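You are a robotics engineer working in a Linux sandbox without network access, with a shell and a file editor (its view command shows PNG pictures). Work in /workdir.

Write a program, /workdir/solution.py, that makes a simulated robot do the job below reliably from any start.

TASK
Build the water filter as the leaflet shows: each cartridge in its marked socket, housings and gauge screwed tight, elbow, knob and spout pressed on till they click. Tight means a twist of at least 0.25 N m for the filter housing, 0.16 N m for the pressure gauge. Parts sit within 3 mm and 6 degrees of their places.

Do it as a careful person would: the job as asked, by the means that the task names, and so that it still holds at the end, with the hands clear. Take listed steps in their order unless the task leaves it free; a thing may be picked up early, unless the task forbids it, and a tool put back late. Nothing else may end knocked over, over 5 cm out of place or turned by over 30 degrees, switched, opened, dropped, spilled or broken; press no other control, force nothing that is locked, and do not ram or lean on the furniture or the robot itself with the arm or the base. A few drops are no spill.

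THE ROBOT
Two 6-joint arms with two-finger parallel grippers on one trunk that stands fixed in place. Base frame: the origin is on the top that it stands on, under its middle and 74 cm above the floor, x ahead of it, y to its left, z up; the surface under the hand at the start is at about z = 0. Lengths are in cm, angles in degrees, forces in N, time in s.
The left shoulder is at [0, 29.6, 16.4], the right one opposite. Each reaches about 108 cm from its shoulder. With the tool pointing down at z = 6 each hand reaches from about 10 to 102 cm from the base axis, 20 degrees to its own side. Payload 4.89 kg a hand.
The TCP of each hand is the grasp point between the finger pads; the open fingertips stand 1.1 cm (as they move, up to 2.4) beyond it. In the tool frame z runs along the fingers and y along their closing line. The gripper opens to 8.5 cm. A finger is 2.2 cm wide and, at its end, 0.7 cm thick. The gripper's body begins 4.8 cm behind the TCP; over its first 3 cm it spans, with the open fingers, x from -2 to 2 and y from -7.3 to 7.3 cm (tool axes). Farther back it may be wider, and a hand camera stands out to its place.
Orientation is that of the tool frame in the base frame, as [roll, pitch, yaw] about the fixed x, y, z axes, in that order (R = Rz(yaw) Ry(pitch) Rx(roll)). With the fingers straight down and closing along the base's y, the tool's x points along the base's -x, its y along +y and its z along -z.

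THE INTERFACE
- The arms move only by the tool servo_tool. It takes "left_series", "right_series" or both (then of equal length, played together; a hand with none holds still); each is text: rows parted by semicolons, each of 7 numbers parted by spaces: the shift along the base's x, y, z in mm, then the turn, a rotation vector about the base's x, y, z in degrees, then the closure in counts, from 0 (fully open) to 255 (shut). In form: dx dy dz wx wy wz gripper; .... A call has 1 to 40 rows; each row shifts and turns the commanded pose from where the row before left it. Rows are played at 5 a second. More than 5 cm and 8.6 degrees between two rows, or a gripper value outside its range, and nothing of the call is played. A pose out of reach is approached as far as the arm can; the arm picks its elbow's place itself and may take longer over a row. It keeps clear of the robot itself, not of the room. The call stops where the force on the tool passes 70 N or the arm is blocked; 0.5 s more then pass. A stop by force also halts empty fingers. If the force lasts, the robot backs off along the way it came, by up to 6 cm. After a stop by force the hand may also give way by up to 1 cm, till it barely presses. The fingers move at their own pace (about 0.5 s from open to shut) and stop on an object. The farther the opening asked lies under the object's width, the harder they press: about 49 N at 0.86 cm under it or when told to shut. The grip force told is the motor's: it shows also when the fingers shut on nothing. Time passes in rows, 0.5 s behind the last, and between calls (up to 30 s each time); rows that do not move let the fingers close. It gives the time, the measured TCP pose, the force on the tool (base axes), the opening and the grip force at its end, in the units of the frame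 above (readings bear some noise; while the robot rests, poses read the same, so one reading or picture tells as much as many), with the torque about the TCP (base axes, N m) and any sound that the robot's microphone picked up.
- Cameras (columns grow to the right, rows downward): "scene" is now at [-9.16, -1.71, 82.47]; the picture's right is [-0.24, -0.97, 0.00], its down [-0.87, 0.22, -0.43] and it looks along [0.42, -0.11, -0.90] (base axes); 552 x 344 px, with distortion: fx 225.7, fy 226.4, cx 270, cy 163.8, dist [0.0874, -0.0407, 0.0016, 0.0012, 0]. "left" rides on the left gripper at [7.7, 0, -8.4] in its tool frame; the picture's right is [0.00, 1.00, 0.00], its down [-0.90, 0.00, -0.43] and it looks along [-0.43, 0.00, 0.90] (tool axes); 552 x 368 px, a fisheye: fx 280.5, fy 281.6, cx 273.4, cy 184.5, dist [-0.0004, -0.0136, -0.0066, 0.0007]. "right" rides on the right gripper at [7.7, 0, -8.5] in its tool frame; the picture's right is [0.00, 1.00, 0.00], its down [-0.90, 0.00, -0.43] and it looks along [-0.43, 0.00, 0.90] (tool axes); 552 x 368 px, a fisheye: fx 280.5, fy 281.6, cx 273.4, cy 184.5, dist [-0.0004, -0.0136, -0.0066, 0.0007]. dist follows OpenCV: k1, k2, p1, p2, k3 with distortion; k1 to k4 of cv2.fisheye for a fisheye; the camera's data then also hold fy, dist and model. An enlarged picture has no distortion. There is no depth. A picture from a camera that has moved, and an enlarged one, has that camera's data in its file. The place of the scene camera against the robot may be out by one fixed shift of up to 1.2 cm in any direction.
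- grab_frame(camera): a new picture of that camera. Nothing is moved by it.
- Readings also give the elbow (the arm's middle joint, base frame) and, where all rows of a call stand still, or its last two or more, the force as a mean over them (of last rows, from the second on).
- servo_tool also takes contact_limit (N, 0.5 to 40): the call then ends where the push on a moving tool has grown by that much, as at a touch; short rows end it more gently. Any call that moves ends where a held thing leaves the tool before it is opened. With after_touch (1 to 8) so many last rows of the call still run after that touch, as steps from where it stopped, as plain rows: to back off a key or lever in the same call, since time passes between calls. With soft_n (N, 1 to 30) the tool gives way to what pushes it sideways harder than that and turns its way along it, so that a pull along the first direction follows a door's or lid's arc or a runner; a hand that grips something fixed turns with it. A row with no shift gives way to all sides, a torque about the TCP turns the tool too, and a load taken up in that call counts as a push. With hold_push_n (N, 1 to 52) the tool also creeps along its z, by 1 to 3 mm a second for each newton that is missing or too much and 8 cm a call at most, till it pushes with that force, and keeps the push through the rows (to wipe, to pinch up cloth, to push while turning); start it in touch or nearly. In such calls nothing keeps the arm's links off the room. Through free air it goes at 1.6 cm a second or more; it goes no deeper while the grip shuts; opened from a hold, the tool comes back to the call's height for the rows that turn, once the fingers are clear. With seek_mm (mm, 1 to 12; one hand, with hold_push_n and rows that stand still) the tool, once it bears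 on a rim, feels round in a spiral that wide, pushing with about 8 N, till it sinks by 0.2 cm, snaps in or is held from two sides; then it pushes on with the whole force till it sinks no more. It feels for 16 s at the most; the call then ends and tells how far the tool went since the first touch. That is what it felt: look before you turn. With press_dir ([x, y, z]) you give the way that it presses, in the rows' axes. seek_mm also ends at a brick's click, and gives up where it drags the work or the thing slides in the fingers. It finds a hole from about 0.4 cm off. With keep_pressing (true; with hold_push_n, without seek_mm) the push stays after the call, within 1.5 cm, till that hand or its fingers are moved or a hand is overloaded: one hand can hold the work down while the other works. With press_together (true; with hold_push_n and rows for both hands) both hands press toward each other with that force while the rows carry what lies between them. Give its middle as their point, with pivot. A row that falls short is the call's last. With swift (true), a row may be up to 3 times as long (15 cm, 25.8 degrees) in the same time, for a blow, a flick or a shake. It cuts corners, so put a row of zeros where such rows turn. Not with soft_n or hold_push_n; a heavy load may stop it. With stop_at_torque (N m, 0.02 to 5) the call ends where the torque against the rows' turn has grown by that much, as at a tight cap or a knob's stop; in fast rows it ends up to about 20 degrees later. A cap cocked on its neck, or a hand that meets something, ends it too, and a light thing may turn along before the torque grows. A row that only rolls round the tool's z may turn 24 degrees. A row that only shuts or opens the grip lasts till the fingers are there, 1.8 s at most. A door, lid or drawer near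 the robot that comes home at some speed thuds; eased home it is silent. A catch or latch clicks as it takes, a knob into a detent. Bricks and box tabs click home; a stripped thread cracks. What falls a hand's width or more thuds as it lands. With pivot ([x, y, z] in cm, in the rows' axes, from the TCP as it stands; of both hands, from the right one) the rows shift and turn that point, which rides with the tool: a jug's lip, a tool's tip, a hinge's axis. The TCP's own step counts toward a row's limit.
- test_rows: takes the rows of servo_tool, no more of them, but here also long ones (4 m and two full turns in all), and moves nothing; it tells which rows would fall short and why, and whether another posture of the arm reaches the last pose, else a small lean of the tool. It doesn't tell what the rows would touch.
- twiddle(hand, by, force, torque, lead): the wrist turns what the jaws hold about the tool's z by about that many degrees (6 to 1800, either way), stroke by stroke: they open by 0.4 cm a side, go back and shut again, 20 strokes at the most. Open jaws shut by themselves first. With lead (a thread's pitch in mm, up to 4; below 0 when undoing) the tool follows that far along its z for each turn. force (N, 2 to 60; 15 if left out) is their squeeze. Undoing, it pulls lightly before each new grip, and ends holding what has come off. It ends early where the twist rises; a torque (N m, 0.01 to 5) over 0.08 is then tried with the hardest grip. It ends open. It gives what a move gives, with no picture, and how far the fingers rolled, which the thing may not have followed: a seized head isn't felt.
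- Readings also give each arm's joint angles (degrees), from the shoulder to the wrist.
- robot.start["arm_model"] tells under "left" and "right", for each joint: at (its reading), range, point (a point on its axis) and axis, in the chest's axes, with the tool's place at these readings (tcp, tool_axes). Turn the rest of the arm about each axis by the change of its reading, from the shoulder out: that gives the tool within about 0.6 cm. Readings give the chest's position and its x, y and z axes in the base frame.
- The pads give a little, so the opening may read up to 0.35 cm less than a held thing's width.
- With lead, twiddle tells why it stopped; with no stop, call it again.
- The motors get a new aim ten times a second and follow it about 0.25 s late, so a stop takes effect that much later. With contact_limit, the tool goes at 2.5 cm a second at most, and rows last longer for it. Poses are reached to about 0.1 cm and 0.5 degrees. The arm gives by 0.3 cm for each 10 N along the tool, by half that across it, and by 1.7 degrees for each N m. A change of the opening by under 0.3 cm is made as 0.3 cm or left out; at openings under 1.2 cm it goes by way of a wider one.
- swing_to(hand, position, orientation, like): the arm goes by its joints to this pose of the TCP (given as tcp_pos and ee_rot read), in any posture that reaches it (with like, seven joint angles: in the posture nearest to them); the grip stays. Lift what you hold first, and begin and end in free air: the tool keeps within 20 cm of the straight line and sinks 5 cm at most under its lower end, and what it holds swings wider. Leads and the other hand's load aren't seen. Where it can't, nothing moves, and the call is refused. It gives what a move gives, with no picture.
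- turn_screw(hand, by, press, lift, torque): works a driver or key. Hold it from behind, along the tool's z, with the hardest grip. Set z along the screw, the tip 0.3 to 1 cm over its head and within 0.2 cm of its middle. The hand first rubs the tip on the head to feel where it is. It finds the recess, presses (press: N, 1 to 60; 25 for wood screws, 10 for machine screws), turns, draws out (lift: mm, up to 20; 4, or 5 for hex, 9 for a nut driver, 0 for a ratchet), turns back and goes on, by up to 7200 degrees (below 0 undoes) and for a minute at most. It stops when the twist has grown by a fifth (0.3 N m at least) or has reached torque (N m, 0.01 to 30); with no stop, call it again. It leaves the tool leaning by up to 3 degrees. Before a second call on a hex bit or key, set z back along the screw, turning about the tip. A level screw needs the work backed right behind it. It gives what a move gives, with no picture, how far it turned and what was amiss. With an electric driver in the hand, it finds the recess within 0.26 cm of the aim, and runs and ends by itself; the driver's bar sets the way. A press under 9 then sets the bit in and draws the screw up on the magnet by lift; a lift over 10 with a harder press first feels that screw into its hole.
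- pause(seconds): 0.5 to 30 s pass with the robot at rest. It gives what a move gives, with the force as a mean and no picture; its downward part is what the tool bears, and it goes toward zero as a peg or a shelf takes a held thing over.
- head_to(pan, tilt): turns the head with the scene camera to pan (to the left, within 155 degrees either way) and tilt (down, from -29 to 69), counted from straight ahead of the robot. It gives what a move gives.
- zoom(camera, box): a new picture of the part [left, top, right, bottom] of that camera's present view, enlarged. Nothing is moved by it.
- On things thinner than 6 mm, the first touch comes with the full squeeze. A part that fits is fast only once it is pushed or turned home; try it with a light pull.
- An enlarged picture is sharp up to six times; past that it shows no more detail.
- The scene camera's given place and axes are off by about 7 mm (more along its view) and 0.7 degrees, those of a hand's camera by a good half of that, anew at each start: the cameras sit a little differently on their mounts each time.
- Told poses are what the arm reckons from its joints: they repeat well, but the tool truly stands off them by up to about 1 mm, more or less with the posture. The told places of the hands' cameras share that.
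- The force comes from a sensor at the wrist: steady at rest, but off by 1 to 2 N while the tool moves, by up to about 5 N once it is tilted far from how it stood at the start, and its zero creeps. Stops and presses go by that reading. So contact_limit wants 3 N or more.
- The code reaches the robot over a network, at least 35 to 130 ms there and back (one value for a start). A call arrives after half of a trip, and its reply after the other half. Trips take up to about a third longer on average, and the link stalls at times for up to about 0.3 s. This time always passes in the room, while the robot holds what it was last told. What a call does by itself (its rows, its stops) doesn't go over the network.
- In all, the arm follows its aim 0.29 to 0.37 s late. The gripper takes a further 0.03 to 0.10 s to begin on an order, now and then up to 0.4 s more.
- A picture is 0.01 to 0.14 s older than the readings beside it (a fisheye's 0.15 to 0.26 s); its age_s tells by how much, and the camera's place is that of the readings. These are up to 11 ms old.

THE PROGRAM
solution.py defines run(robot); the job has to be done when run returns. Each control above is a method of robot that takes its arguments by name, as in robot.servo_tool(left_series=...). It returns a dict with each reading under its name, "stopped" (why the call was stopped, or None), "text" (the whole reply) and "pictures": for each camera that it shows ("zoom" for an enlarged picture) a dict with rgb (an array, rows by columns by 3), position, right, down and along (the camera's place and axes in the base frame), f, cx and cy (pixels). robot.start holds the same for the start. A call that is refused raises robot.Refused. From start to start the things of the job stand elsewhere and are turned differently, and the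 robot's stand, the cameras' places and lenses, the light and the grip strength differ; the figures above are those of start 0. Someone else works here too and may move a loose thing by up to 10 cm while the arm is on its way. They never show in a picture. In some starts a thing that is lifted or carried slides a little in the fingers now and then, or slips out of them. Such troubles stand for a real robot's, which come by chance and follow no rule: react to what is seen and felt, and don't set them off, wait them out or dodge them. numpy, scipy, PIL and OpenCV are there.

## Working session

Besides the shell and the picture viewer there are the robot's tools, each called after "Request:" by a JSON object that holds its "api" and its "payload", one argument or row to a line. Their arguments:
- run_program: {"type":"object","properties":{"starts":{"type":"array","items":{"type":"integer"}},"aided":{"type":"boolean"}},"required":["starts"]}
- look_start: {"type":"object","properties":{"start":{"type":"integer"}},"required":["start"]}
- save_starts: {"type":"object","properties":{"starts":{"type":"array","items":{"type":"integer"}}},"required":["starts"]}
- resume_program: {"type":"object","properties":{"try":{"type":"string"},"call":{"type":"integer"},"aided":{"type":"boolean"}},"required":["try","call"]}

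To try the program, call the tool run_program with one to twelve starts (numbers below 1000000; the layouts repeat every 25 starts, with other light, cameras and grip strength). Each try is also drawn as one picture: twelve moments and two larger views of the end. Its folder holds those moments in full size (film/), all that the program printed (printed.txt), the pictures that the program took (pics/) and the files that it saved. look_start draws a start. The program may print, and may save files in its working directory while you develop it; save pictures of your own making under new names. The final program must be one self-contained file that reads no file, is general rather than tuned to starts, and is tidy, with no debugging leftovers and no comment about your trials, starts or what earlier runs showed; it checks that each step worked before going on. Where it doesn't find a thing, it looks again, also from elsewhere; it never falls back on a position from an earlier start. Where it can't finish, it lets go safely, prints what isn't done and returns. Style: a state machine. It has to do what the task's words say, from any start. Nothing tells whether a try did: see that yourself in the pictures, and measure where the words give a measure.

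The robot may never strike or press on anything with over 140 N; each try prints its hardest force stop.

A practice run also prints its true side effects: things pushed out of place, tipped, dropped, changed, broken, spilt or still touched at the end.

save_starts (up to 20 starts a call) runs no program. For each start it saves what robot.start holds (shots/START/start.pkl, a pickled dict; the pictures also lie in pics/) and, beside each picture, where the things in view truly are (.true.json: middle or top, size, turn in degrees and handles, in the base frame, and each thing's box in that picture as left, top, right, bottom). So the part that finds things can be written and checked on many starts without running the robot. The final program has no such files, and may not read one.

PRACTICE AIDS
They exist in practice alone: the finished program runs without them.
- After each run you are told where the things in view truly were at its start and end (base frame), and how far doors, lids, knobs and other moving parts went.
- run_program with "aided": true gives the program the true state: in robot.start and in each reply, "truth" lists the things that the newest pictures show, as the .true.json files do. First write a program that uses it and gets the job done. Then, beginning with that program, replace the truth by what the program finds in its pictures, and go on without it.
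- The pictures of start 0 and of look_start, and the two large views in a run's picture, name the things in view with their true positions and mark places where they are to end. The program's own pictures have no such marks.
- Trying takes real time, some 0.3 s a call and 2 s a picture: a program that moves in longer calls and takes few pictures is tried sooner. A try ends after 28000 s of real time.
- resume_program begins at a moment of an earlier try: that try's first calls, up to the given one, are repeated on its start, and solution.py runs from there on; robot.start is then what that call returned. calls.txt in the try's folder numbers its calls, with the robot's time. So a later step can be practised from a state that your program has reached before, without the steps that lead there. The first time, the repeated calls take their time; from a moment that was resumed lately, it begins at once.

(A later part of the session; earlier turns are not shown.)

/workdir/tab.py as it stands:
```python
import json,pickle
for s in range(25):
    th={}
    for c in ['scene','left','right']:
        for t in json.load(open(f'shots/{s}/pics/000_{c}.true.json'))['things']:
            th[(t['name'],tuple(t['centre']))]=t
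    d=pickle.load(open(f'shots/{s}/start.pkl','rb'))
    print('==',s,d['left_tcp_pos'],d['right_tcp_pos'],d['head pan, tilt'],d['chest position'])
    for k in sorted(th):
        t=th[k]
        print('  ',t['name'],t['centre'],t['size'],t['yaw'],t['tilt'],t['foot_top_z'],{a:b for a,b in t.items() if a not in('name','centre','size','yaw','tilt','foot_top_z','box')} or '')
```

View /tmp/m0.png

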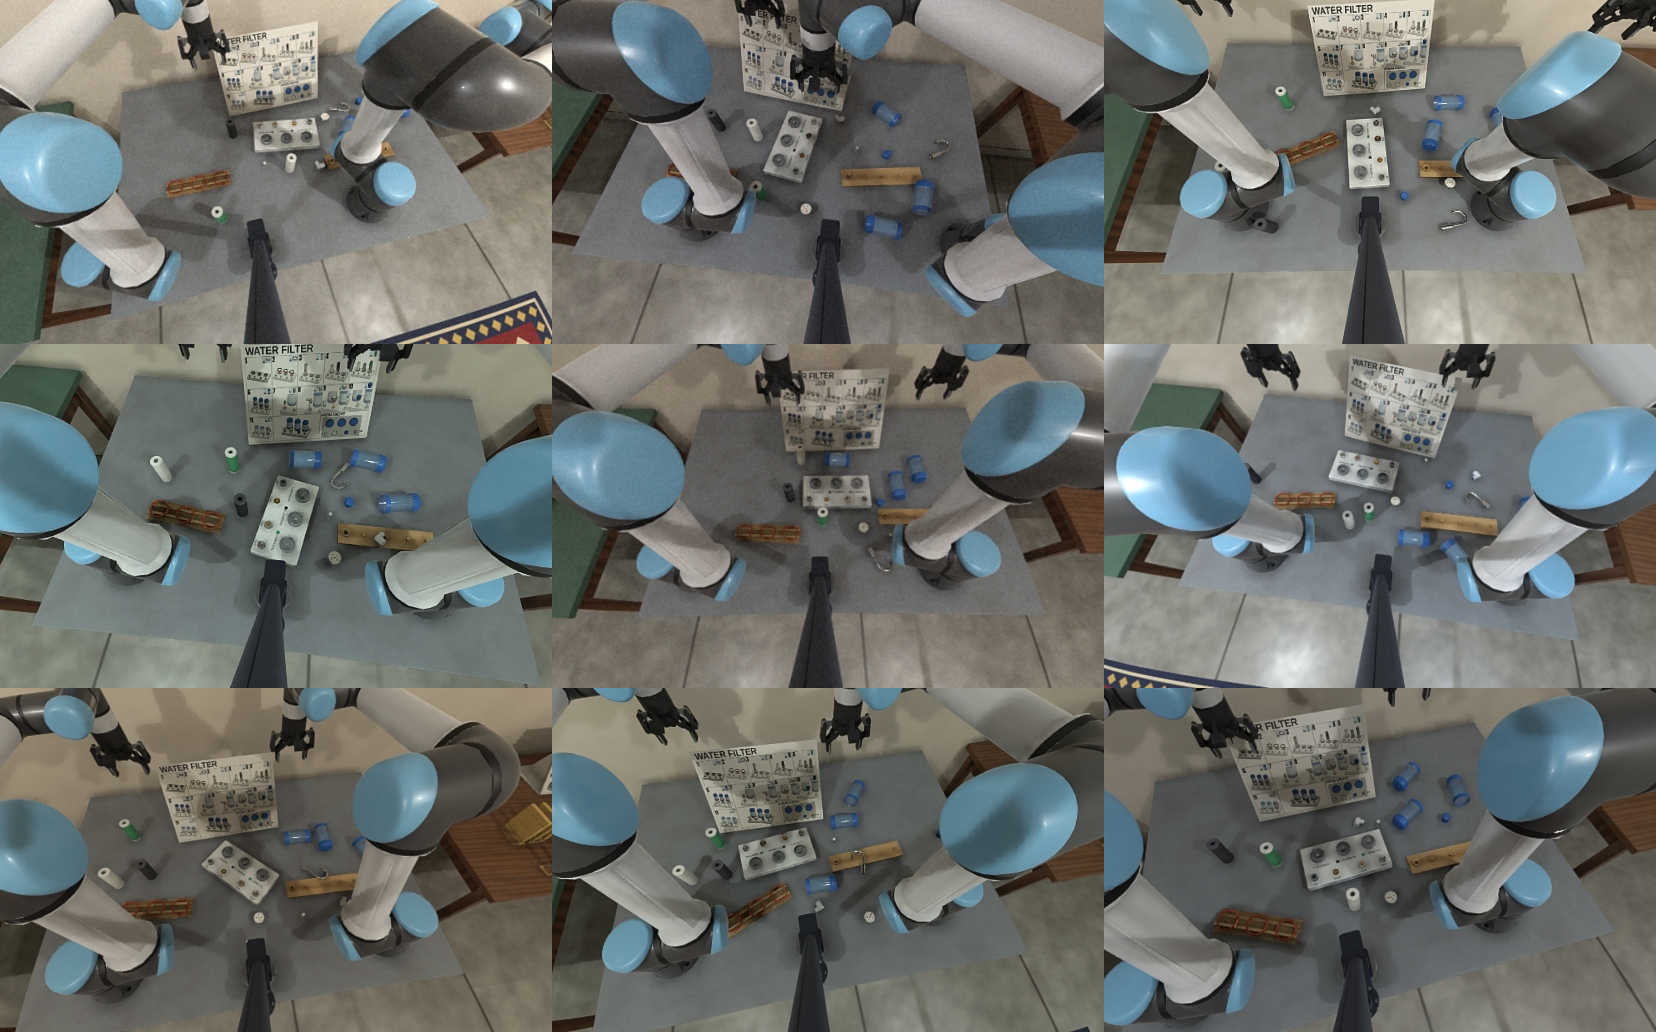

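```bash
cd /workdir; python3 tab.py > /tmp/tab.txt; for n in "filter base" "filter housing" "inlet elbow" "mesh strainer" "pressure gauge" "swan-neck" "tap knob" "leaflet" "cartridge"; do echo "## $n"; grep "$n" /tmp/tab.txt | sed -E 's/\[[0-9.]+, [0-9.]+, [0-9.]+\] (-?[0-9.]+ [0-9]+ \[)/\1/; s/[a-z-]+ //g' | tr -s ' ' | tr '\n' ';' ; echo; done
cat > solution.py <<'E'
import numpy as np, cv2
def run(robot):
    r=robot.head_to(pan=0,tilt=45)
    print(r['text'])
    print(r['pictures'].keys())
    for box in ([200,60,340,200],[210,70,280,130],[270,70,340,130],[210,110,280,170],[270,110,340,170]):
        z=robot.zoom(camera='scene',box=box)
        print(z['text'], {k:(v.shape if k=='rgb' else v) for k,v in z['pictures']['zoom'].items()})
E
```

```text
## filter base
 [41.3, -20.4, 2.7] 81.0 0 [0.0, 5.3] ; [35.6, 16.1, 2.7] -10.0 0 [0.0, 5.3] ; [26.1, 1.3, 2.7] 5.0 0 [0.0, 5.3] ; [22.7, -1.9, 2.7] 168.0 0 [0.0, 5.3] ; [35.8, -6.8, 2.7] -90.0 0 [0.0, 5.3] ; [43.5, 11.7, 2.7] 83.0 0 [0.0, 5.3] ; [34.8, 3.1, 2.7] -134.0 0 [0.0, 5.3] ; [34.1, 7.8, 2.7] 98.0 0 [0.0, 5.3] ; [32.3, -3.8, 2.7] -88.0 0 [0.0, 5.3] ; [28.0, -6.0, 2.7] -160.0 0 [0.0, 5.3] ; [31.0, -6.7, 2.7] -89.0 0 [0.0, 5.3] ; [30.7, -6.5, 2.7] -91.0 0 [0.0, 5.3] ; [35.4, -3.4, 2.7] -178.0 0 [0.0, 5.3] ; [35.9, -4.1, 2.7] -90.0 0 [0.0, 5.3] ; [29.9, -17.3, 2.7] -90.0 0 [0.0, 5.3] ; [40.1, -5.5, 2.7] -96.0 0 [0.0, 5.3] ; [34.8, 9.3, 2.7] -91.0 0 [0.0, 5.3] ; [35.5, 13.0, 2.7] -90.0 0 [0.0, 5.3] ; [28.6, -11.6, 2.7] -91.0 0 [0.0, 5.3] ; [34.0, 2.6, 2.7] -93.0 0 [0.0, 5.3] ; [29.5, -6.9, 2.7] 5.0 0 [0.0, 5.3] ; [30.4, -5.7, 2.7] -79.0 0 [0.0, 5.3] ; [36.2, -5.7, 2.7] -91.0 0 [0.0, 5.3] ; [23.7, 1.1, 2.7] 169.0 0 [0.0, 5.3] ; [28.8, 8.7, 2.7] -88.0 0 [0.0, 5.3] ;
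## filter housing
 [36.5, -46.1, 2.9] 141.0 90 [-0.1, 5.9] ; [37.4, -58.4, 5.4] -84.0 0 [0.0, 10.7] ; [41.2, -69.4, 2.9] -111.0 90 [-0.1, 5.9] ; [8.8, -16.2, 2.9] 84.0 90 [-0.1, 5.9] ; [20.0, -29.5, 2.8] -98.0 90 [-0.9, 6.6] ; [52.5, -17.4, 2.9] 53.0 90 [-0.1, 5.9] ; [32.3, -23.1, 2.9] 164.0 90 [-0.1, 5.9] ; [38.5, -49.8, 2.9] 8.0 90 [-0.1, 5.9] ; [47.0, -31.0, 2.9] -88.0 90 [-0.1, 5.9] ; [31.0, -36.3, 2.9] -80.0 90 [-0.1, 5.9] ; [44.3, -6.6, 2.9] -87.0 90 [-0.1, 5.9] ; [45.6, -27.3, 2.9] -10.0 90 [-0.5, 6.4] ; [37.4, -31.4, 2.9] -179.0 90 [-0.1, 5.9] ; [45.3, -40.5, 2.9] -177.0 90 [-0.1, 5.9] ; [50.8, -7.3, 2.9] 84.0 90 [-0.1, 5.9] ; [12.5, -25.2, 2.9] 43.0 90 [-0.1, 5.9] ; [16.2, -10.3, 2.9] -90.0 90 [-0.1, 5.9] ; [31.8, -51.1, 2.9] -16.0 90 [-0.1, 5.9] ; [36.2, -47.2, 2.9] -161.0 90 [-0.1, 5.9] ; [44.5, -31.9, 2.9] 178.0 90 [-0.1, 5.9] ; [46.4, -21.3, 2.9] -91.0 90 [-0.1, 5.9] ; [18.2, -6.4, 2.9] -91.0 90 [-0.1, 5.9] ; [42.9, -20.2, 2.9] -92.0 90 [-0.1, 5.9] ; [56.5, -27.9, 2.9] -35.0 90 [-0.1, 5.9] ; [42.6, -27.8, 2.9] 124.0 90 [-0.1, 5.9] ; [48.4, -48.8, 2.9] -5.0 90 [-0.1, 5.9] ; [59.0, -32.6, 2.9] 128.0 90 [-0.1, 5.9] ; [39.4, -26.9, 2.9] 89.0 90 [-0.1, 5.9] ; [55.8, -47.6, 2.9] -92.0 90 [-0.1, 5.9] ; [56.1, -33.2, 2.9] 171.0 90 [-0.1, 5.9] ; [17.8, -20.6, 2.9] 152.0 90 [-1.0, 6.9] ; [38.8, -29.1, 2.9] -76.0 90 [-0.1, 5.9] ; [44.2, -40.4, 2.9] 3.0 90 [-0.1, 5.9] ; [3.1, -26.1, 2.9] 82.0 90 [-0.1, 5.9] ; [12.5, -4.3, 2.9] -131.0 90 [-0.1, 5.9] ; [19.3, -60.3, 2.9] 109.0 90 [-0.1, 5.9] ; [8.5, -12.9, 2.9] -30.0 90 [-0.1, 5.9] ; [33.2, -27.2, 2.9] 96.0 90 [-0.1, 5.9] ; [46.7, -40.1, 2.9] -48.0 90 [-0.1, 5.9] ; [40.2, -43.1, 2.9] -137.0 90 [-0.1, 5.9] ; [40.9, -28.1, 2.9] -20.0 90 [-0.1, 5.9] ; [27.8, -67.4, 2.9] 9.0 90 [-0.1, 5.9] ; [36.0, -52.1, 2.9] -1.0 90 [-0.1,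 5.9] ; [43.3, -30.5, 2.9] -82.0 90 [-0.1, 5.9] ; [34.5, -56.1, 2.9] -104.0 90 [-0.1, 5.9] ; [46.5, -25.5, 2.9] 2.0 90 [-0.1, 5.9] ; [49.1, -41.8, 2.9] 81.0 90 [-0.1, 5.9] ; [34.0, -37.7, 2.9] -11.0 90 [-0.1, 5.9] ; [41.6, -13.8, 2.9] -108.0 90 [-0.1, 5.9] ; [55.2, -31.1, 2.9] -12.0 90 [-0.1, 5.9] ; [18.5, 10.7, 2.9] -38.0 90 [-0.1, 5.9] ; [39.2, -15.4, 2.9] 87.0 90 [-0.1, 5.9] ; [52.7, -23.0, 2.9] -36.0 90 [-0.1, 5.9] ; [30.3, -30.5, 2.9] 31.0 90 [-0.1, 5.9] ; [42.8, -26.2, 2.9] 108.0 90 [-0.1, 5.9] ; [43.4, -53.1, 2.9] -98.0 90 [-0.1, 5.9] ; [34.0, -20.7, 2.9] 83.0 90 [-0.1, 5.9] ; [45.6, -27.5, 2.9] 95.0 90 [-0.1, 5.9] ; [48.7, 11.8, 2.9] 67.0 90 [-0.1, 5.9] ; [11.8, -27.2, 2.9] -77.0 90 [-0.1, 5.9] ; [25.0, -61.3, 2.9] -80.0 90 [-0.1, 5.9] ; [55.9, -41.0, 2.9] -147.0 90 [-0.1, 5.9] ; [41.6, -44.2, 2.9] -5.0 90 [-0.1, 5.9] ; [48.4, -28.0, 2.9] 100.0 90 [-0.1, 5.9] ; [49.5, -5.9, 2.9] 13.0 90 [-0.1, 5.9] ; [21.2, -6.5, 2.9] 15.0 90 [-0.1, 5.9] ; [39.3, -42.4, 2.9] 64.0 90 [-0.1, 5.9] ; [52.5, -37.6, 2.9] 144.0 90 [-0.1, 5.9] ; [33.6, -25.8, 2.9] -91.0 90 [-0.1, 5.9] ; [41.2, -44.4, 2.9] -145.0 90 [-0.1, 5.9] ; [49.7, -25.7, 2.9] -106.0 90 [-0.1, 5.9] ; [37.3, -18.7, 2.9] -102.0 90 [-0.1, 5.9] ; [47.2, -32.6, 2.9] 26.0 90 [-0.1, 5.9] ; [51.0, -19.2, 2.9] 23.0 90 [-0.1, 5.9] ;
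## inlet elbow
 [24.9, -30.1, 0.9] -172.0 90 [-0.3, 2.1] ; [50.1, 0.4, 0.9] -151.0 90 [-0.3, 2.1] ; [45.1, -1.8, 0.9] -140.0 90 [-0.3, 2.1] ; [19.4, -30.6, 1.9] 140.0 90 [0.7, 3.1] ; [26.9, -44.9, 1.9] -97.0 90 [0.7, 3.1] ; [47.0, -34.3, 0.9] -55.0 90 [-0.3, 2.1] ; [17.5, -32.8, 0.9] 140.0 90 [-0.3, 2.1] ; [11.1, -3.9, 0.9] -67.0 90 [-0.3, 2.1] ; [45.3, -11.4, 0.9] 62.0 90 [-0.3, 2.1] ; [40.8, -42.7, 0.9] -55.0 90 [-0.3, 2.1] ; [19.8, -44.3, 0.9] -97.0 90 [-0.3, 2.1] ; [30.9, -34.3, 0.9] -41.0 90 [-0.3, 2.1] ; [28.6, -51.8, 0.9] -72.0 90 [-0.3, 2.1] ; [31.3, -34.4, 0.9] -80.0 90 [-0.3, 2.1] ; [15.8, -26.9, 0.9] 72.0 90 [-0.3, 2.1] ; [38.3, -25.8, 0.9] -141.0 90 [-0.3, 2.1] ; [20.6, 4.7, 0.9] -144.0 90 [-0.3, 2.1] ; [14.0, 3.1, 0.9] 42.0 90 [-0.3, 2.1] ; [16.7, -16.8, 0.9] -152.0 90 [-0.3, 2.1] ; [50.5, -9.6, 0.9] -117.0 90 [-0.3, 2.1] ; [50.3, -16.2, 0.9] 173.0 90 [-0.3, 2.1] ; [16.5, -27.0, 0.9] 143.0 90 [-0.3, 2.1] ; [16.9, -31.1, 0.9] 178.0 90 [-0.3, 2.1] ; [42.1, 7.4, 0.9] -165.0 90 [-0.3, 2.1] ;
## mesh strainer
 [30.1, -8.5, 1.3] -175.0 0 [0.0, 2.6] ; [36.5, -7.2, 1.3] 128.0 0 [0.0, 2.6] ; [27.3, -44.0, 1.3] 137.0 0 [0.0, 2.6] ; [25.5, -15.4, 1.3] -84.0 0 [0.0, 2.6] ; [17.2, -26.1, 1.3] -111.0 0 [0.0, 2.6] ; [51.7, -13.7, 1.3] 38.0 0 [0.0, 2.6] ; [35.7, -14.6, 1.3] -25.0 0 [0.0, 2.6] ; [42.9, -17.6, 1.3] 88.0 0 [0.0, 2.6] ; [18.1, -49.5, 1.3] 85.0 0 [0.0, 2.6] ; [45.3, -10.9, 1.3] -85.0 0 [0.0, 2.6] ; [37.4, -24.3, 1.3] 84.0 0 [0.0, 2.6] ; [43.3, -27.0, 1.3] 131.0 0 [0.0, 2.6] ; [19.7, -12.3, 1.3] -30.0 0 [0.0, 2.6] ; [28.1, -39.7, 1.3] -83.0 0 [0.0, 2.6] ; [30.2, -42.5, 1.3] 12.0 0 [0.0, 2.6] ; [44.4, -23.2, 1.3] 174.0 0 [0.0, 2.6] ; [22.1, -49.2, 2.3] 125.0 0 [1.0, 3.6] ; [18.3, -20.9, 1.3] 46.0 0 [0.0, 2.6] ; [48.2, -4.6, 1.3] 106.0 0 [0.0, 2.6] ; [42.0, -27.3,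 1.3] 172.0 0 [0.0, 2.6] ; [27.0, -19.6, 1.3] -109.0 0 [0.0, 2.6] ;
## pressure gauge
 [45.5, -39.4, 1.5] 65.0 0 [0.0, 3.0] ; [11.6, 8.4, 1.5] -2.0 0 [0.0, 3.0] ; [14.1, -27.7, 1.5] -118.0 0 [0.0, 3.0] ; [11.7, -16.7, 1.5] -97.0 0 [0.0, 3.0] ; [19.8, -16.3, 1.5] 132.0 0 [0.0, 3.0] ; [30.5, -2.4, 1.5] -178.0 0 [0.0, 3.0] ; [15.6, -1.8, 1.5] -128.0 0 [0.0, 3.0] ; [4.5, -20.2, 1.5] 105.0 0 [0.0, 3.0] ; [15.7, -13.9, 1.5] -124.0 0 [0.0, 3.0] ; [32.0, -22.9, 1.5] 11.0 0 [0.0, 3.0] ; [23.5, -59.3, 1.5] 64.0 0 [0.0, 3.0] ; [28.2, -28.6, 1.5] 28.0 0 [0.0, 3.0] ; [18.1, -37.8, 2.5] -10.0 0 [1.0, 4.0] ; [22.1, -4.8, 1.5] -22.0 0 [0.0, 3.0] ; [2.6, -63.4, 1.5] -167.0 0 [0.0, 3.0] ; [34.9, -41.0, 1.5] -2.0 0 [0.0, 3.0] ; [29.2, -12.3, 1.5] 40.0 0 [0.0, 3.0] ; [16.3, -26.3, 1.5] -107.0 0 [0.0, 3.0] ; [44.8, -36.5, 1.5] 38.0 0 [0.0, 3.0] ; [12.8, -27.0, 1.5] 142.0 0 [0.0, 3.0] ; [41.3, -26.3, 1.5] -41.0 0 [0.0, 3.0] ; [10.9, -11.3, 1.5] -56.0 0 [0.0, 3.0] ; [32.8, -26.4, 1.5] 135.0 0 [0.0, 3.0] ; [44.8, -14.2, 1.5] -47.0 0 [0.0, 3.0] ; [34.1, -30.7, 1.5] 156.0 0 [0.0, 3.0] ;
## swan-neck
 [50.4, -48.7, 0.7] -18.0 94 [-0.6, 2.0] ; [40.6, -37.1, 0.7] 31.0 94 [-0.6, 2.0] ; [2.1, -27.9, 0.7] 12.0 94 [-0.6, 2.0] ; [39.7, -19.4, 0.7] -130.0 94 [-0.6, 2.0] ; [8.8, -21.9, 0.7] -65.0 94 [-0.6, 2.0] ; [35.2, -33.8, 0.7] 129.0 94 [-0.6, 2.0] ; [31.0, -25.9, 1.2] -51.0 85 [-0.3, 2.7] ; [25.4, -21.8, 1.5] 74.0 90 [0.6, 2.4] ; [24.4, -59.9, 0.7] 170.0 94 [-0.6, 2.0] ; [38.2, -37.6, 0.7] 91.0 94 [-0.6, 2.0] ; [7.2, -15.0, 0.7] -145.0 94 [-0.6, 2.0] ; [41.0, -36.1, 0.7] 140.0 94 [-0.6, 2.0] ; [14.8, -19.3, 0.7] -35.0 94 [-0.6, 2.0] ; [24.4, -24.4, 1.5] -33.0 90 [0.5, 2.4] ; [46.1, -43.0, 0.7] 105.0 94 [-0.6, 2.0] ; [23.4, -18.5, 1.3] 12.0 87 [0.0, 2.6] ; [20.2, -53.9, 0.7] -53.0 94 [-0.6, 2.0] ; [43.4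, -6.6, 0.7] -74.0 94 [-0.6, 2.0] ; [29.9, -43.0, 0.7] -108.0 94 [-0.6, 2.0] ; [35.9, -33.6, 0.7] -173.0 94 [-0.6, 2.0] ; [33.8, -36.8, 0.7] 150.0 94 [-0.6, 2.0] ; [31.5, -56.9, 0.7] -34.0 94 [-0.6, 2.0] ; [25.5, -61.3, 0.7] -110.0 94 [-0.6, 2.0] ; [27.2, -54.9, 0.7] -38.0 94 [-0.6, 2.0] ; [3.0, -24.5, 0.7] 108.0 94 [-0.6, 2.0] ;
## tap knob
 [50.9, -57.6, 1.4] 79.0 0 [0.0, 2.8] ; [35.3, -18.1, 1.4] -128.0 0 [0.0, 2.8] ; [9.6, -11.7, 1.4] -63.0 0 [0.0, 2.8] ; [30.3, -21.4, 1.4] 63.0 0 [0.0, 2.8] ; [30.8, -24.1, 1.4] 5.0 0 [0.0, 2.8] ; [40.9, -23.7, 1.4] -5.0 0 [0.0, 2.8] ; [31.4, -56.4, 1.4] -128.0 0 [0.0, 2.8] ; [38.8, -41.0, 1.4] 68.0 0 [0.0, 2.8] ; [48.6, -46.4, 1.4] -62.0 0 [0.0, 2.8] ; [32.0, -49.3, 1.4] 27.0 0 [0.0, 2.8] ; [34.8, -55.2, 1.4] 90.0 0 [0.0, 2.8] ; [48.9, -17.5, 1.4] 148.0 0 [0.0, 2.8] ; [43.5, -55.2, 1.4] 19.0 0 [0.0, 2.8] ; [-3.8, -27.6, 1.4] 149.0 0 [0.0, 2.8] ; [23.9, -58.0, 1.4] -129.0 0 [0.0, 2.8] ; [5.7, -19.3, 1.4] -172.0 0 [0.0, 2.8] ; [32.2, -22.1, 1.4] -15.0 0 [0.0, 2.8] ; [1.8, -24.1, 1.4] 157.0 0 [0.0, 2.8] ; [46.0, -17.3, 1.4] -79.0 0 [0.0, 2.8] ; [42.3, -51.6, 1.4] 76.0 0 [0.0, 2.8] ; [26.9, -28.6, 2.4] -31.0 0 [1.0, 3.8] ; [49.7, -18.8, 1.4] -81.0 0 [0.0, 2.8] ; [25.1, -12.4, 1.4] 117.0 0 [0.0, 2.8] ; [13.2, -3.9, 1.4] -37.0 0 [0.0, 2.8] ;
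## leaflet
 [67.7, -19.6, 13.3] -89.0 0 [0.0, 26.5] ; [66.2, 19.3, 13.3] -98.0 0 [0.0, 26.5] ; [63.1, -5.5, 13.3] -80.0 0 [0.0, 26.5] ; [67.8, -5.6, 13.3] -88.0 0 [0.0, 26.5] ; [67.7, 1.1, 13.3] -101.0 0 [0.0, 26.5] ; [62.9, 6.7, 13.3] -87.0 0 [0.0, 26.5] ; [56.9, 8.6, 13.3] -90.0 0 [0.0, 26.5] ; [64.6, 1.1, 13.3] -90.0 0 [0.0, 26.5] ; [64.7, 4.5, 13.3] -71.0 0 [0.0, 26.5] ; [64.4, -14.5, 13.3] -89.0 0 [0.0, 26.5] ; [62.1, -13.5, 13.3] -84.0 0 [0.0, 26.5] ; [66.3, -15.3, 13.3] -90.0 0 [0.0, 26.5] ; [67.2, -14.6, 13.3] -98.0 0 [0.0, 26.5] ; [60.0, -8.7, 13.3] -86.0 0 [0.0, 26.5] ; [65.4, 0.8, 13.3] -90.0 0 [0.0, 26.5] ; [63.0, -0.7, 13.3] -101.0 0 [0.0, 26.5] ; [66.3, 7.6, 13.3] -100.0 0 [0.0, 26.5] ; [63.0, -8.5, 13.3] -83.0 0 [0.0, 26.5] ; [66.8, 9.9, 13.3] -87.0 0 [0.0, 26.5] ; [68.1, -3.3, 13.3] -81.0 0 [0.0, 26.5] ; [67.8, -7.0, 13.3] -89.0 0 [0.0, 26.5] ; [65.4, -0.1, 13.3] -84.0 0 [0.0, 26.5] ; [67.7, -2.6, 13.3] -90.0 0 [0.0, 26.5] ; [60.0, 18.9, 13.3] -90.0 0 [0.0, 26.5] ;
## cartridge
 [47.5, 1.4, 5.0] 156.0 0 [0.0, 10.0] ; [13.1, 11.3, 5.0] -91.0 0 [0.0, 10.0] ; [26.2, -17.9, 5.0] -105.0 0 [0.0, 10.0] ; [40.6, 46.0, 5.0] 14.0 0 [0.0, 10.0] ; [15.1, 24.3, 5.0] 125.0 0 [0.0, 10.0] ; [38.2, 30.9, 5.0] 165.0 0 [0.0, 10.0] ; [-0.5, 31.9, 5.0] -18.0 0 [0.0, 10.0] ; [46.4, 32.6, 5.0] -152.0 0 [0.0, 10.0] ; [17.6, 47.0, 5.0] 127.0 0 [0.0, 10.0] ; [24.2, 12.1, 5.0] 86.0 0 [0.0, 10.0] ; [39.9, 17.3, 5.0] 32.0 0 [0.0, 10.0] ; [34.2, 39.2, 5.0] 122.0 0 [0.0, 10.0] ; [33.5, 11.9, 5.0] 47.0 0 [0.0, 10.0] ; [23.1, -1.1, 5.0] 93.0 0 [0.0, 10.0] ; [51.8, 7.9, 5.0] -26.0 0 [0.0, 10.0] ; [34.3, 55.5, 5.0] 104.0 0 [0.0, 10.0] ; [23.4, 7.0, 5.0] -30.0 0 [0.0, 10.0] ; [19.4, 13.9, 5.0] -21.0 0 [0.0, 10.0] ; [38.2, 36.3, 5.0] 140.0 0 [0.0, 10.0] ; [57.3, 44.7, 5.0] 115.0 0 [0.0, 10.0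] ; [36.4, 47.6, 5.0] 115.0 0 [0.0, 10.0] ; [28.8, 26.8, 5.0] 152.0 0 [0.0, 10.0] ; [42.0, 29.3, 5.0] -171.0 0 [0.0, 10.0] ; [29.0, 38.8, 5.0] 82.0 0 [0.0, 10.0] ; [43.1, 32.8, 5.0] 22.0 0 [0.0, 10.0] ; [37.7, 18.2, 5.0] -78.0 0 [0.0, 10.0] ; [17.0, -3.1, 5.0] 142.0 0 [0.0, 10.0] ; [34.8, 22.4, 5.0] -93.0 0 [0.0, 10.0] ; [33.8, 12.3, 5.0] -156.0 0 [0.0, 10.0] ; [33.3, 44.3, 5.0] -23.0 0 [0.0, 10.0] ; [51.6, 24.2, 5.0] -174.0 0 [0.0, 10.0] ; [44.8, 5.9, 5.0] -105.0 0 [0.0, 10.0] ; [17.4, -3.6, 5.0] 103.0 0 [0.0, 10.0] ; [33.0, 45.7, 5.0] 131.0 0 [0.0, 10.0] ; [52.7, 28.8, 5.0] 99.0 0 [0.0, 10.0] ; [11.8, 20.6, 5.0] 85.0 0 [0.0, 10.0] ; [44.9, 18.2, 5.0] 177.0 0 [0.0, 10.0] ; [36.6, 22.6, 5.0] 33.0 0 [0.0, 10.0] ; [54.2, 35.9, 5.0] -45.0 0 [0.0, 10.0] ; [23.0, 21.0, 5.0] 150.0 0 [0.0, 10.0] ; [47.2, -13.4, 5.0] -80.0 0 [0.0, 10.0] ; [47.0, 8.6, 5.0] -65.0 0 [0.0, 10.0] ; [38.4, 15.6, 5.0] -47.0 0 [0.0, 10.0] ; [25.7, 2.4, 5.0] 127.0 0 [0.0, 10.0] ; [25.4, 17.7, 5.0] 106.0 0 [0.0, 10.0] ; [45.3, 29.2, 5.0] -1.0 0 [0.0, 10.0] ; [19.5, 16.6, 5.0] -8.0 0 [0.0, 10.0] ; [19.3, -4.7, 5.0] 81.0 0 [0.0, 10.0] ; [24.9, 49.9, 5.0] -134.0 0 [0.0, 10.0] ; [30.8, 28.1, 5.0] -141.0 0 [0.0, 10.0] ; [7.2, 14.9, 5.0] -21.0 0 [0.0, 10.0] ; [35.0, 30.9, 5.0] 176.0 0 [0.0, 10.0] ; [48.8, 15.0, 5.0] 89.0 0 [0.0, 10.0] ; [50.6, 36.7, 5.0] 175.0 0 [0.0, 10.0] ; [22.3, 15.2, 5.0] -28.0 0 [0.0, 10.0] ; [35.2, 12.2, 5.0] -52.0 0 [0.0, 10.0] ; [21.5, 23.4, 5.0] 60.0 0 [0.0, 10.0] ; [50.8, 40.3, 5.0] -116.0 0 [0.0, 10.0] ; [35.8, 36.2, 5.0] 25.0 0 [0.0, 10.0] ; [21.3, -6.6, 5.0] -48.0 0 [0.0, 10.0] ; [39.8, 24.8, 5.0] -118.0 0 [0.0, 10.0] ; [12.5, 21.3, 5.0] -159.0 0 [0.0, 10.0] ; [43.0, 8.0, 5.0] 179.0 0 [0.0, 10.0] ; [47.3, 33.8, 5.0] -91.0 0 [0.0, 10.0] ; [37.2, 30.4, 5.0] 4.0 0 [0.0, 10.0] ; [46.8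, 9.0, 5.0] 173.0 0 [0.0, 10.0] ; [39.3, 17.9, 5.0] 61.0 0 [0.0, 10.0] ; [48.2, 3.4, 5.0] -73.0 0 [0.0, 10.0] ; [11.0, 0.8, 5.0] 79.0 0 [0.0, 10.0] ; [28.8, 42.2, 5.0] 90.0 0 [0.0, 10.0] ; [50.9, 34.5, 5.0] -86.0 0 [0.0, 10.0] ; [50.3, 12.4, 5.0] -173.0 0 [0.0, 10.0] ; [25.4, 56.8, 5.0] 140.0 0 [0.0, 10.0] ; [40.5, 41.1, 5.0] 83.0 0 [0.0, 10.0] ; [41.8, 17.0, 5.0] -151.0 0 [0.0, 10.0] ;
```

Request:
{"api": "run_program", "payload": {
  "starts": [2],
  "aided": true
}}

```text
start 2: the program ran to its end; ended at 2 s after 6 calls; force stops 0; side effects: none; picture: runs/004_start2/film.png
truly, at the start (base frame, cm): filter base middle [26.1, 1.3, 2.7], turned 5.0 degrees; rubber gasket middle [23.8, 31.3, 1.8], turned -65.0 degrees; sediment cartridge middle [17.6, 47.0, 5.0], turned 127.0 degrees; rubber gasket middle [27.4, 23.6, 1.8], turned -65.0 degrees; carbon cartridge middle [-0.5, 31.9, 5.0], turned -18.0 degrees; rubber gasket middle [31.0, 15.8, 1.8], turned -65.0 degrees; mineral cartridge middle [46.4, 32.6, 5.0], turned -152.0 degrees; mesh strainer middle [27.3, -44.0, 1.3], turned 137.0 degrees; filter housing middle [38.5, -49.8, 2.9], turned 8.0 degrees; filter housing middle [32.3, -23.1, 2.9], turned 164.0 degrees; filter housing middle [47.0, -31.0, 2.9], turned -88.0 degrees; inlet elbow middle [45.1, -1.8, 0.9], turned -140.0 degrees; pressure gauge middle [14.1, -27.7, 1.5], turned -118.0 degrees; tap knob middle [9.6, -11.7, 1.4], turned -63.0 degrees; swan-neck spout middle [2.1, -27.9, 0.7], turned 12.0 degrees
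truly, at the end (base frame, cm): filter base middle [26.1, 1.3, 2.7], turned 5.0 degrees; rubber gasket middle [23.8, 31.3, 1.8], turned -65.0 degrees; sediment cartridge middle [17.6, 47.0, 5.0], turned 127.0 degrees; rubber gasket middle [27.4, 23.6, 1.8], turned -65.0 degrees; rubber gasket middle [31.0, 15.8, 1.8], turned -65.0 degrees; mineral cartridge middle [46.4, 32.6, 5.0], turned -152.0 degrees; mesh strainer middle [27.3, -44.0, 1.3], turned 137.0 degrees; filter housing middle [38.5, -49.8, 2.9], turned 8.0 degrees; filter housing middle [32.3, -23.1, 2.9], turned 164.0 degrees; filter housing middle [47.0, -31.0, 2.9], turned -88.0 degrees; inlet elbow middle [45.1, -1.8, 0.9], turned -140.0 degrees; pressure gauge middle [14.1, -27.7, 1.5], turned -118.0 degrees; tap knob middle [9.6, -11.7, 1.4], turned -63.0 degrees; swan-neck spout middle [2.1, -27.9, 0.7], turned 12.0 degrees
time: 1.3
left_tcp_pos: [61.77, 48.46, 27.17]
left_ee_rot: [-180.0, -0.1, 179.9]
left_force: [-0.2, -0.1, 0.2]
left_ft_torque: [0.02, -0.02, 0.0]
left_finger_gap: 8.53
left_grasp_force: 0.0
left_joint angles: [-20.4, 8.1, 0.0, 92.3, 100.4, 90.0, -20.5]
left_elbow: [11.9, 43.39, 58.49]
right_tcp_pos: [42.98, -59.64, 37.13]
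right_ee_rot: [-179.9, -0.1, 180.0]
right_force: [0.0, -0.1, 0.0]
right_ft_torque: [0.01, -0.01, 0.0]
right_finger_gap: 8.53
right_grasp_force: 0.0
right_joint angles: [-44.6, -14.0, 0.0, 98.6, 84.6, 90.1, -44.5]
right_elbow: [-0.91, -34.29, 57.6]
chest position: [-0.01, -0.0, 16.39]
chest axes: [[1.0, 0.0, 0.0], [0.0, 1.0, 0.0], [0.0, 0.0, 1.0]]
head pan, tilt: [0.1, 45.1]
dict_keys([])
2.51 times; it has an f, cx and cy of its own {'position': array([-6.450e+00,  1.000e-02,  8.526e+01]), 'right': array([ 0.001, -1.   ,  0.   ]), 'down': array([-7.083e-01, -7.000e-04, -7.059e-01]), 'along': array([ 7.059e-01,  7.000e-04, -7.083e-01]), 'f': 593.1, 'cx': 276.0, 'cy': 256.3, 'age_s': 0.112, 'rgb': (347, 552, 3)}
5.88 times; it has an f, cx and cy of its own {'position': array([-6.450e+00,  1.000e-02,  8.526e+01]), 'right': array([ 0.001, -1.   ,  0.   ]), 'down': array([-7.083e-01, -7.000e-04, -7.059e-01]), 'along': array([ 7.059e-01,  7.000e-04, -7.083e-01]), 'f': 1388.5, 'cx': 421.8, 'cy': 543.4, 'age_s': 0.115, 'rgb': (347, 552, 3)}
5.87 times; it has an f, cx and cy of its own {'position': array([-6.450e+00,  1.000e-02,  8.527e+01]), 'right': array([ 0.001, -1.   ,  0.   ]), 'down': array([-7.082e-01, -7.000e-04, -7.060e-01]), 'along': array([ 7.060e-01,  7.000e-04, -7.082e-01]), 'f': 1386.6, 'cx': 72.6, 'cy': 542.7, 'age_s': 0.128, 'rgb': (347, 552, 3)}
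5.82 times; it has an f, cx and cy of its own {'position': array([-6.450e+00,  1.000e-02,  8.527e+01]), 'right': array([ 0.001, -1.   ,  0.   ]), 'down': array([-7.082e-01, -7.000e-04, -7.060e-01]), 'along': array([ 7.060e-01,  7.000e-04, -7.082e-01]), 'f': 1375.3, 'cx': 420.6, 'cy': 310.6, 'age_s': 0.131, 'rgb': (347, 552, 3)}
5.81 times; it has an f, cx and cy of its own {'position': array([-6.450e+00,  1.000e-02,  8.527e+01]), 'right': array([ 0.001, -1.   ,  0.   ]), 'down': array([-7.082e-01, -7.000e-04, -7.060e-01]), 'along': array([ 7.060e-01,  7.000e-04, -7.082e-01]), 'f': 1373.4, 'cx': 74.3, 'cy': 310.6, 'age_s': 0.125, 'rgb': (347, 552, 3)}
```

```bash
cd /workdir; ls -R runs/004_start2; cat runs/004_start2/calls.txt
```

```text
runs/004_start2:
calls.txt
film
film.png
pics
printed.txt
solution.py

runs/004_start2/film:
00_0s.png
01_0s.png
02_0s.png
03_0s.png
04_0s.png
05_0s.png
06_2s.png
07_2s.png
08_2s.png
09_2s.png
10_2s.png
11_2s.png

runs/004_start2/pics:
000_left.json
000_left.png
000_right.json
000_right.png
000_scene.json
000_scene.png
002_zoom.json
002_zoom.png
003_zoom.json
003_zoom.png
004_zoom.json
004_zoom.png
005_zoom.json
005_zoom.png
006_zoom.json
006_zoom.png
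1 1.3 s head_to
2 1.4 s zoom
3 1.5 s zoom
4 1.6 s zoom
5 1.6 s zoom
6 1.7 s zoom
```

View /workdir/runs/004_start2/film.png

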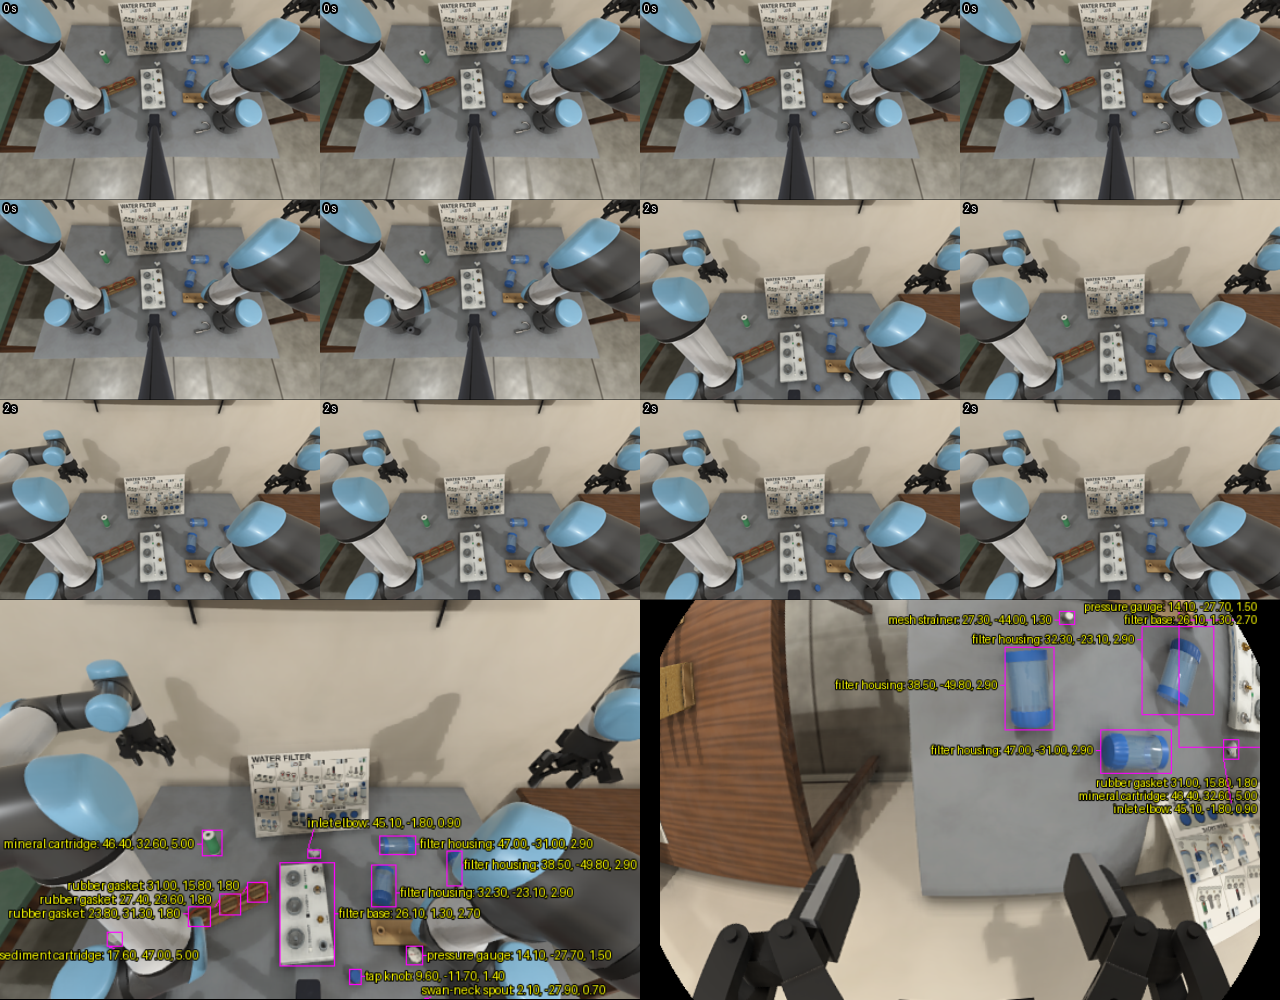

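```bash
cd /workdir; python3 - <<'E'
import cv2,numpy as np
ims=[cv2.imread(f'runs/004_start2/pics/00{s}_zoom.png') for s in (3,4,5,6)]
m=np.vstack([np.hstack(ims[:2]),np.hstack(ims[2:])])
cv2.imwrite('/tmp/m.png',cv2.resize(m,None,fx=1.5,fy=1.5,interpolation=cv2.INTER_CUBIC))
E
```

```text
(no output)
```

View /tmp/m.png

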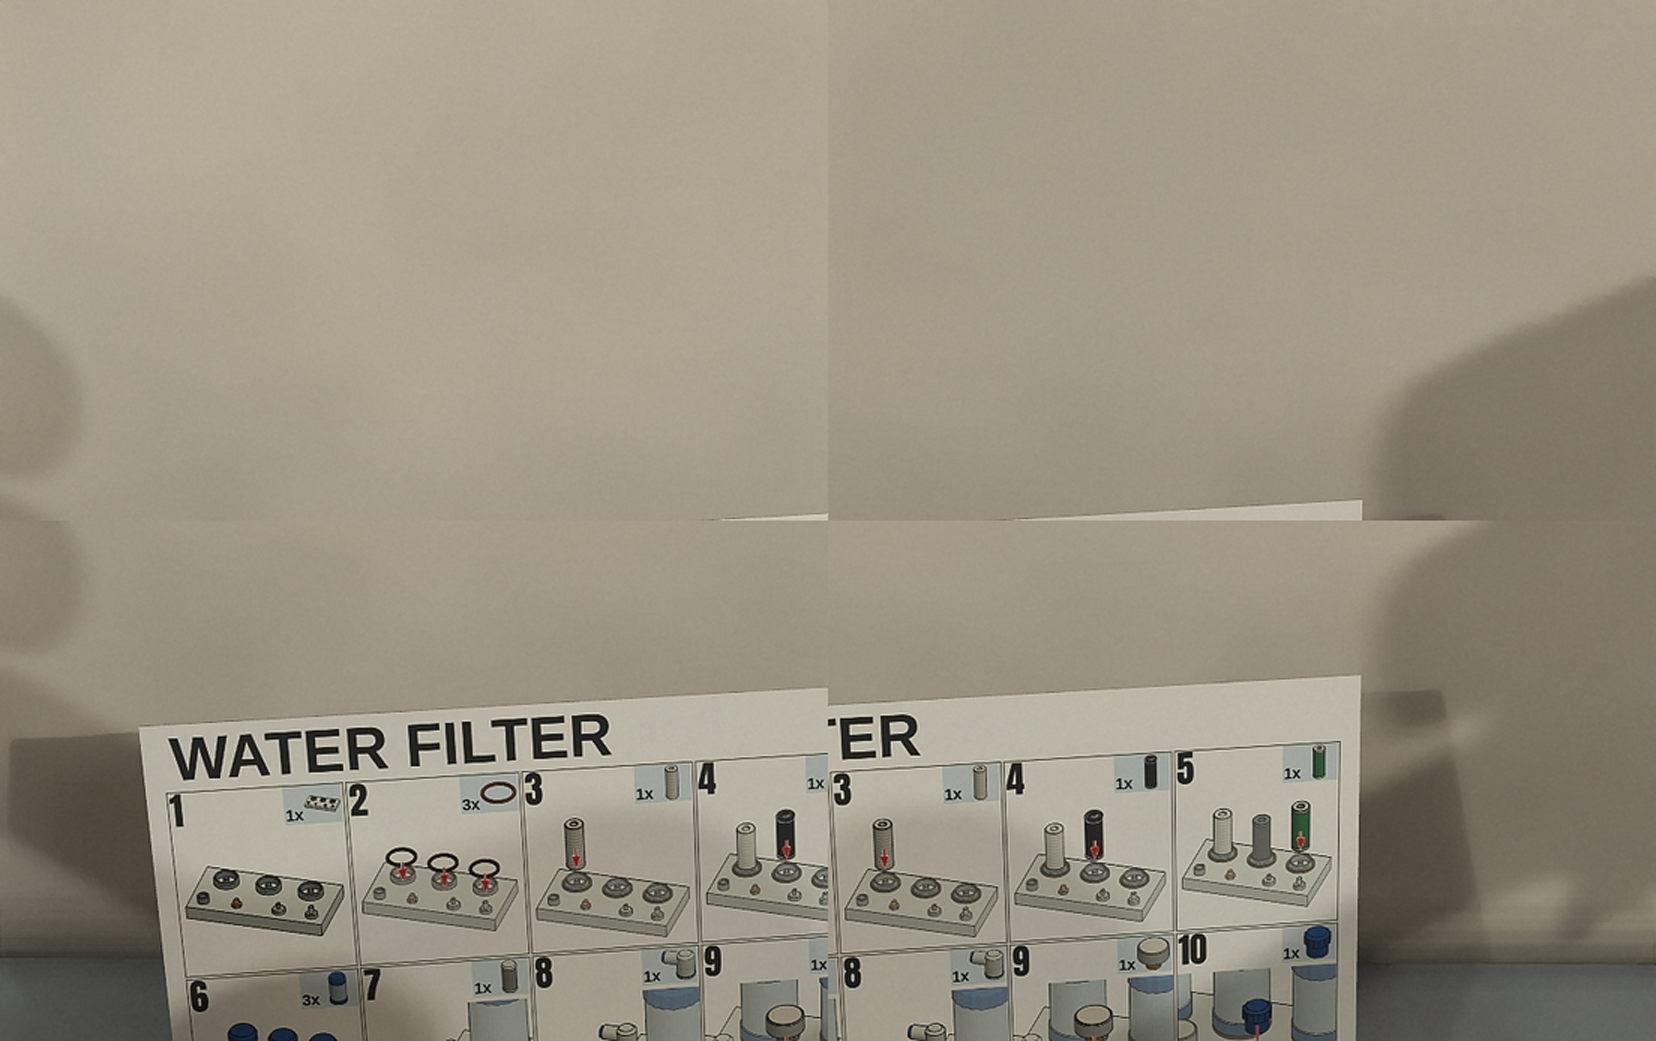

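```bash
cd /workdir; mkdir -p dev; cat > dev/lib0.py <<'E'
import numpy as np, cv2, pickle
from scipy.spatial.transform import Rotation as Rot
def rpy(a): return Rot.from_euler('xyz',a,degrees=True).as_matrix()
def torpy(R): return Rot.from_matrix(R).as_euler('xyz',degrees=True)
def rv(v): return Rot.from_rotvec(np.asarray(v,float),degrees=True).as_matrix()
def torv(R): return Rot.from_matrix(R).as_rotvec(degrees=True)
def unit(v): v=np.asarray(v,float); return v/np.linalg.norm(v)
DOWN=np.array([[-1.,0,0],[0,1,0],[0,0,-1]])
def down(yaw): return rv([0,0,yaw])@DOWN
CAMP=np.array([7.7,0,-8.45]); CAMR=np.array([[0,1,0],[-.902,0,-.431],[-.431,0,.902]]).T
class B:
    def __init__(s,robot):
        s.r=robot; s.last=dict(robot.start); s.g={'left':0,'right':0}; s.n=0
    def up(s,r):
        s.last.update(r); return r
    def pose(s,h): return np.array(s.last[h+'_tcp_pos'],float), rpy(s.last[h+'_ee_rot'])
    def rows(s,h,p,R,step=4.,ang=8.,g=None):
        p0,R0=s.pose(h)
        if R is None: R=R0
        d=np.asarray(p,float)-p0; w=torv(R@R0.T)
        n=max(1,int(np.ceil(max(np.linalg.norm(d)/step,np.linalg.norm(w)/ang))))
        return [list(d*10/n)+list(w/n)+[s.g[h]]]*n
    def play(s,h,rows,**k):
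        for i in range(0,len(rows),40):
            t=';'.join(' '.join('%.3f'%x for x in r[:6])+' %d'%r[6] for r in rows[i:i+40])
            r=s.up(s.r.servo_tool(**{h+'_series':t},**k))
            if r['stopped']: print('STOP',r['stopped']); break
        return r
    def go(s,h,p,R=None,step=4.,ang=8.,**k):
        return s.play(h,s.rows(h,p,R,step,ang),**k)
    def grip(s,h,c):
        s.g[h]=c
        return s.play(h,[[0]*6+[c]])
    def campose(s,c,target,upv):
        z=unit(np.asarray(target,float)-c); x=unit(np.cross(z,upv)); y=np.cross(z,x)
        Rc=np.array([x,y,z]).T; R=Rc@CAMR.T
        U,_,V=np.linalg.svd(R); R=U@V
        return np.asarray(c)-R@CAMP,R
    def shot(s,h,box=None):
        if box is None: r=s.r.grab_frame(camera=h); return r['pictures'][h]
        r=s.r.zoom(camera=h,box=box); return r['pictures']['zoom']
    def short(s,h):
        l=s.last
        print(l['time'],l[h+'_tcp_pos'],l[h+'_ee_rot'],'F',l[h+'_force'],'T',l[h+'_ft_torque'],'gap',l[h+'_finger_gap'],l[h+'_grasp_force'],'q',l[h+'_joint angles'])
E
cat > dev/e1.py <<'E'
def run(robot):
    b=B(robot)
    print(robot.start.get('truth'))
    r=b.up(robot.head_to(pan=0,tilt=45))
    for box in ([210,125,270,165],[260,125,320,165],[210,155,270,195],[260,155,320,195],[210,175,270,215],[260,175,320,215]):
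        b.shot('scene',box)
    h='right'
    # leaflet of this layout
    c=np.array([40,-2,35.]); 
    p,R=b.campose(c,[66,0,13],[0,0,-1])
    print(p,torpy(R))
    r=b.go(h,p,R); print(r['text']); print(r['pictures'].keys())
    b.shot(h)
    for x in (110,220,330):
        for y in (60,140,220):
            b.shot(h,[x,y,x+130,y+87])
E
cat dev/lib0.py dev/e1.py > solution.py
```

```text
(no output)
```

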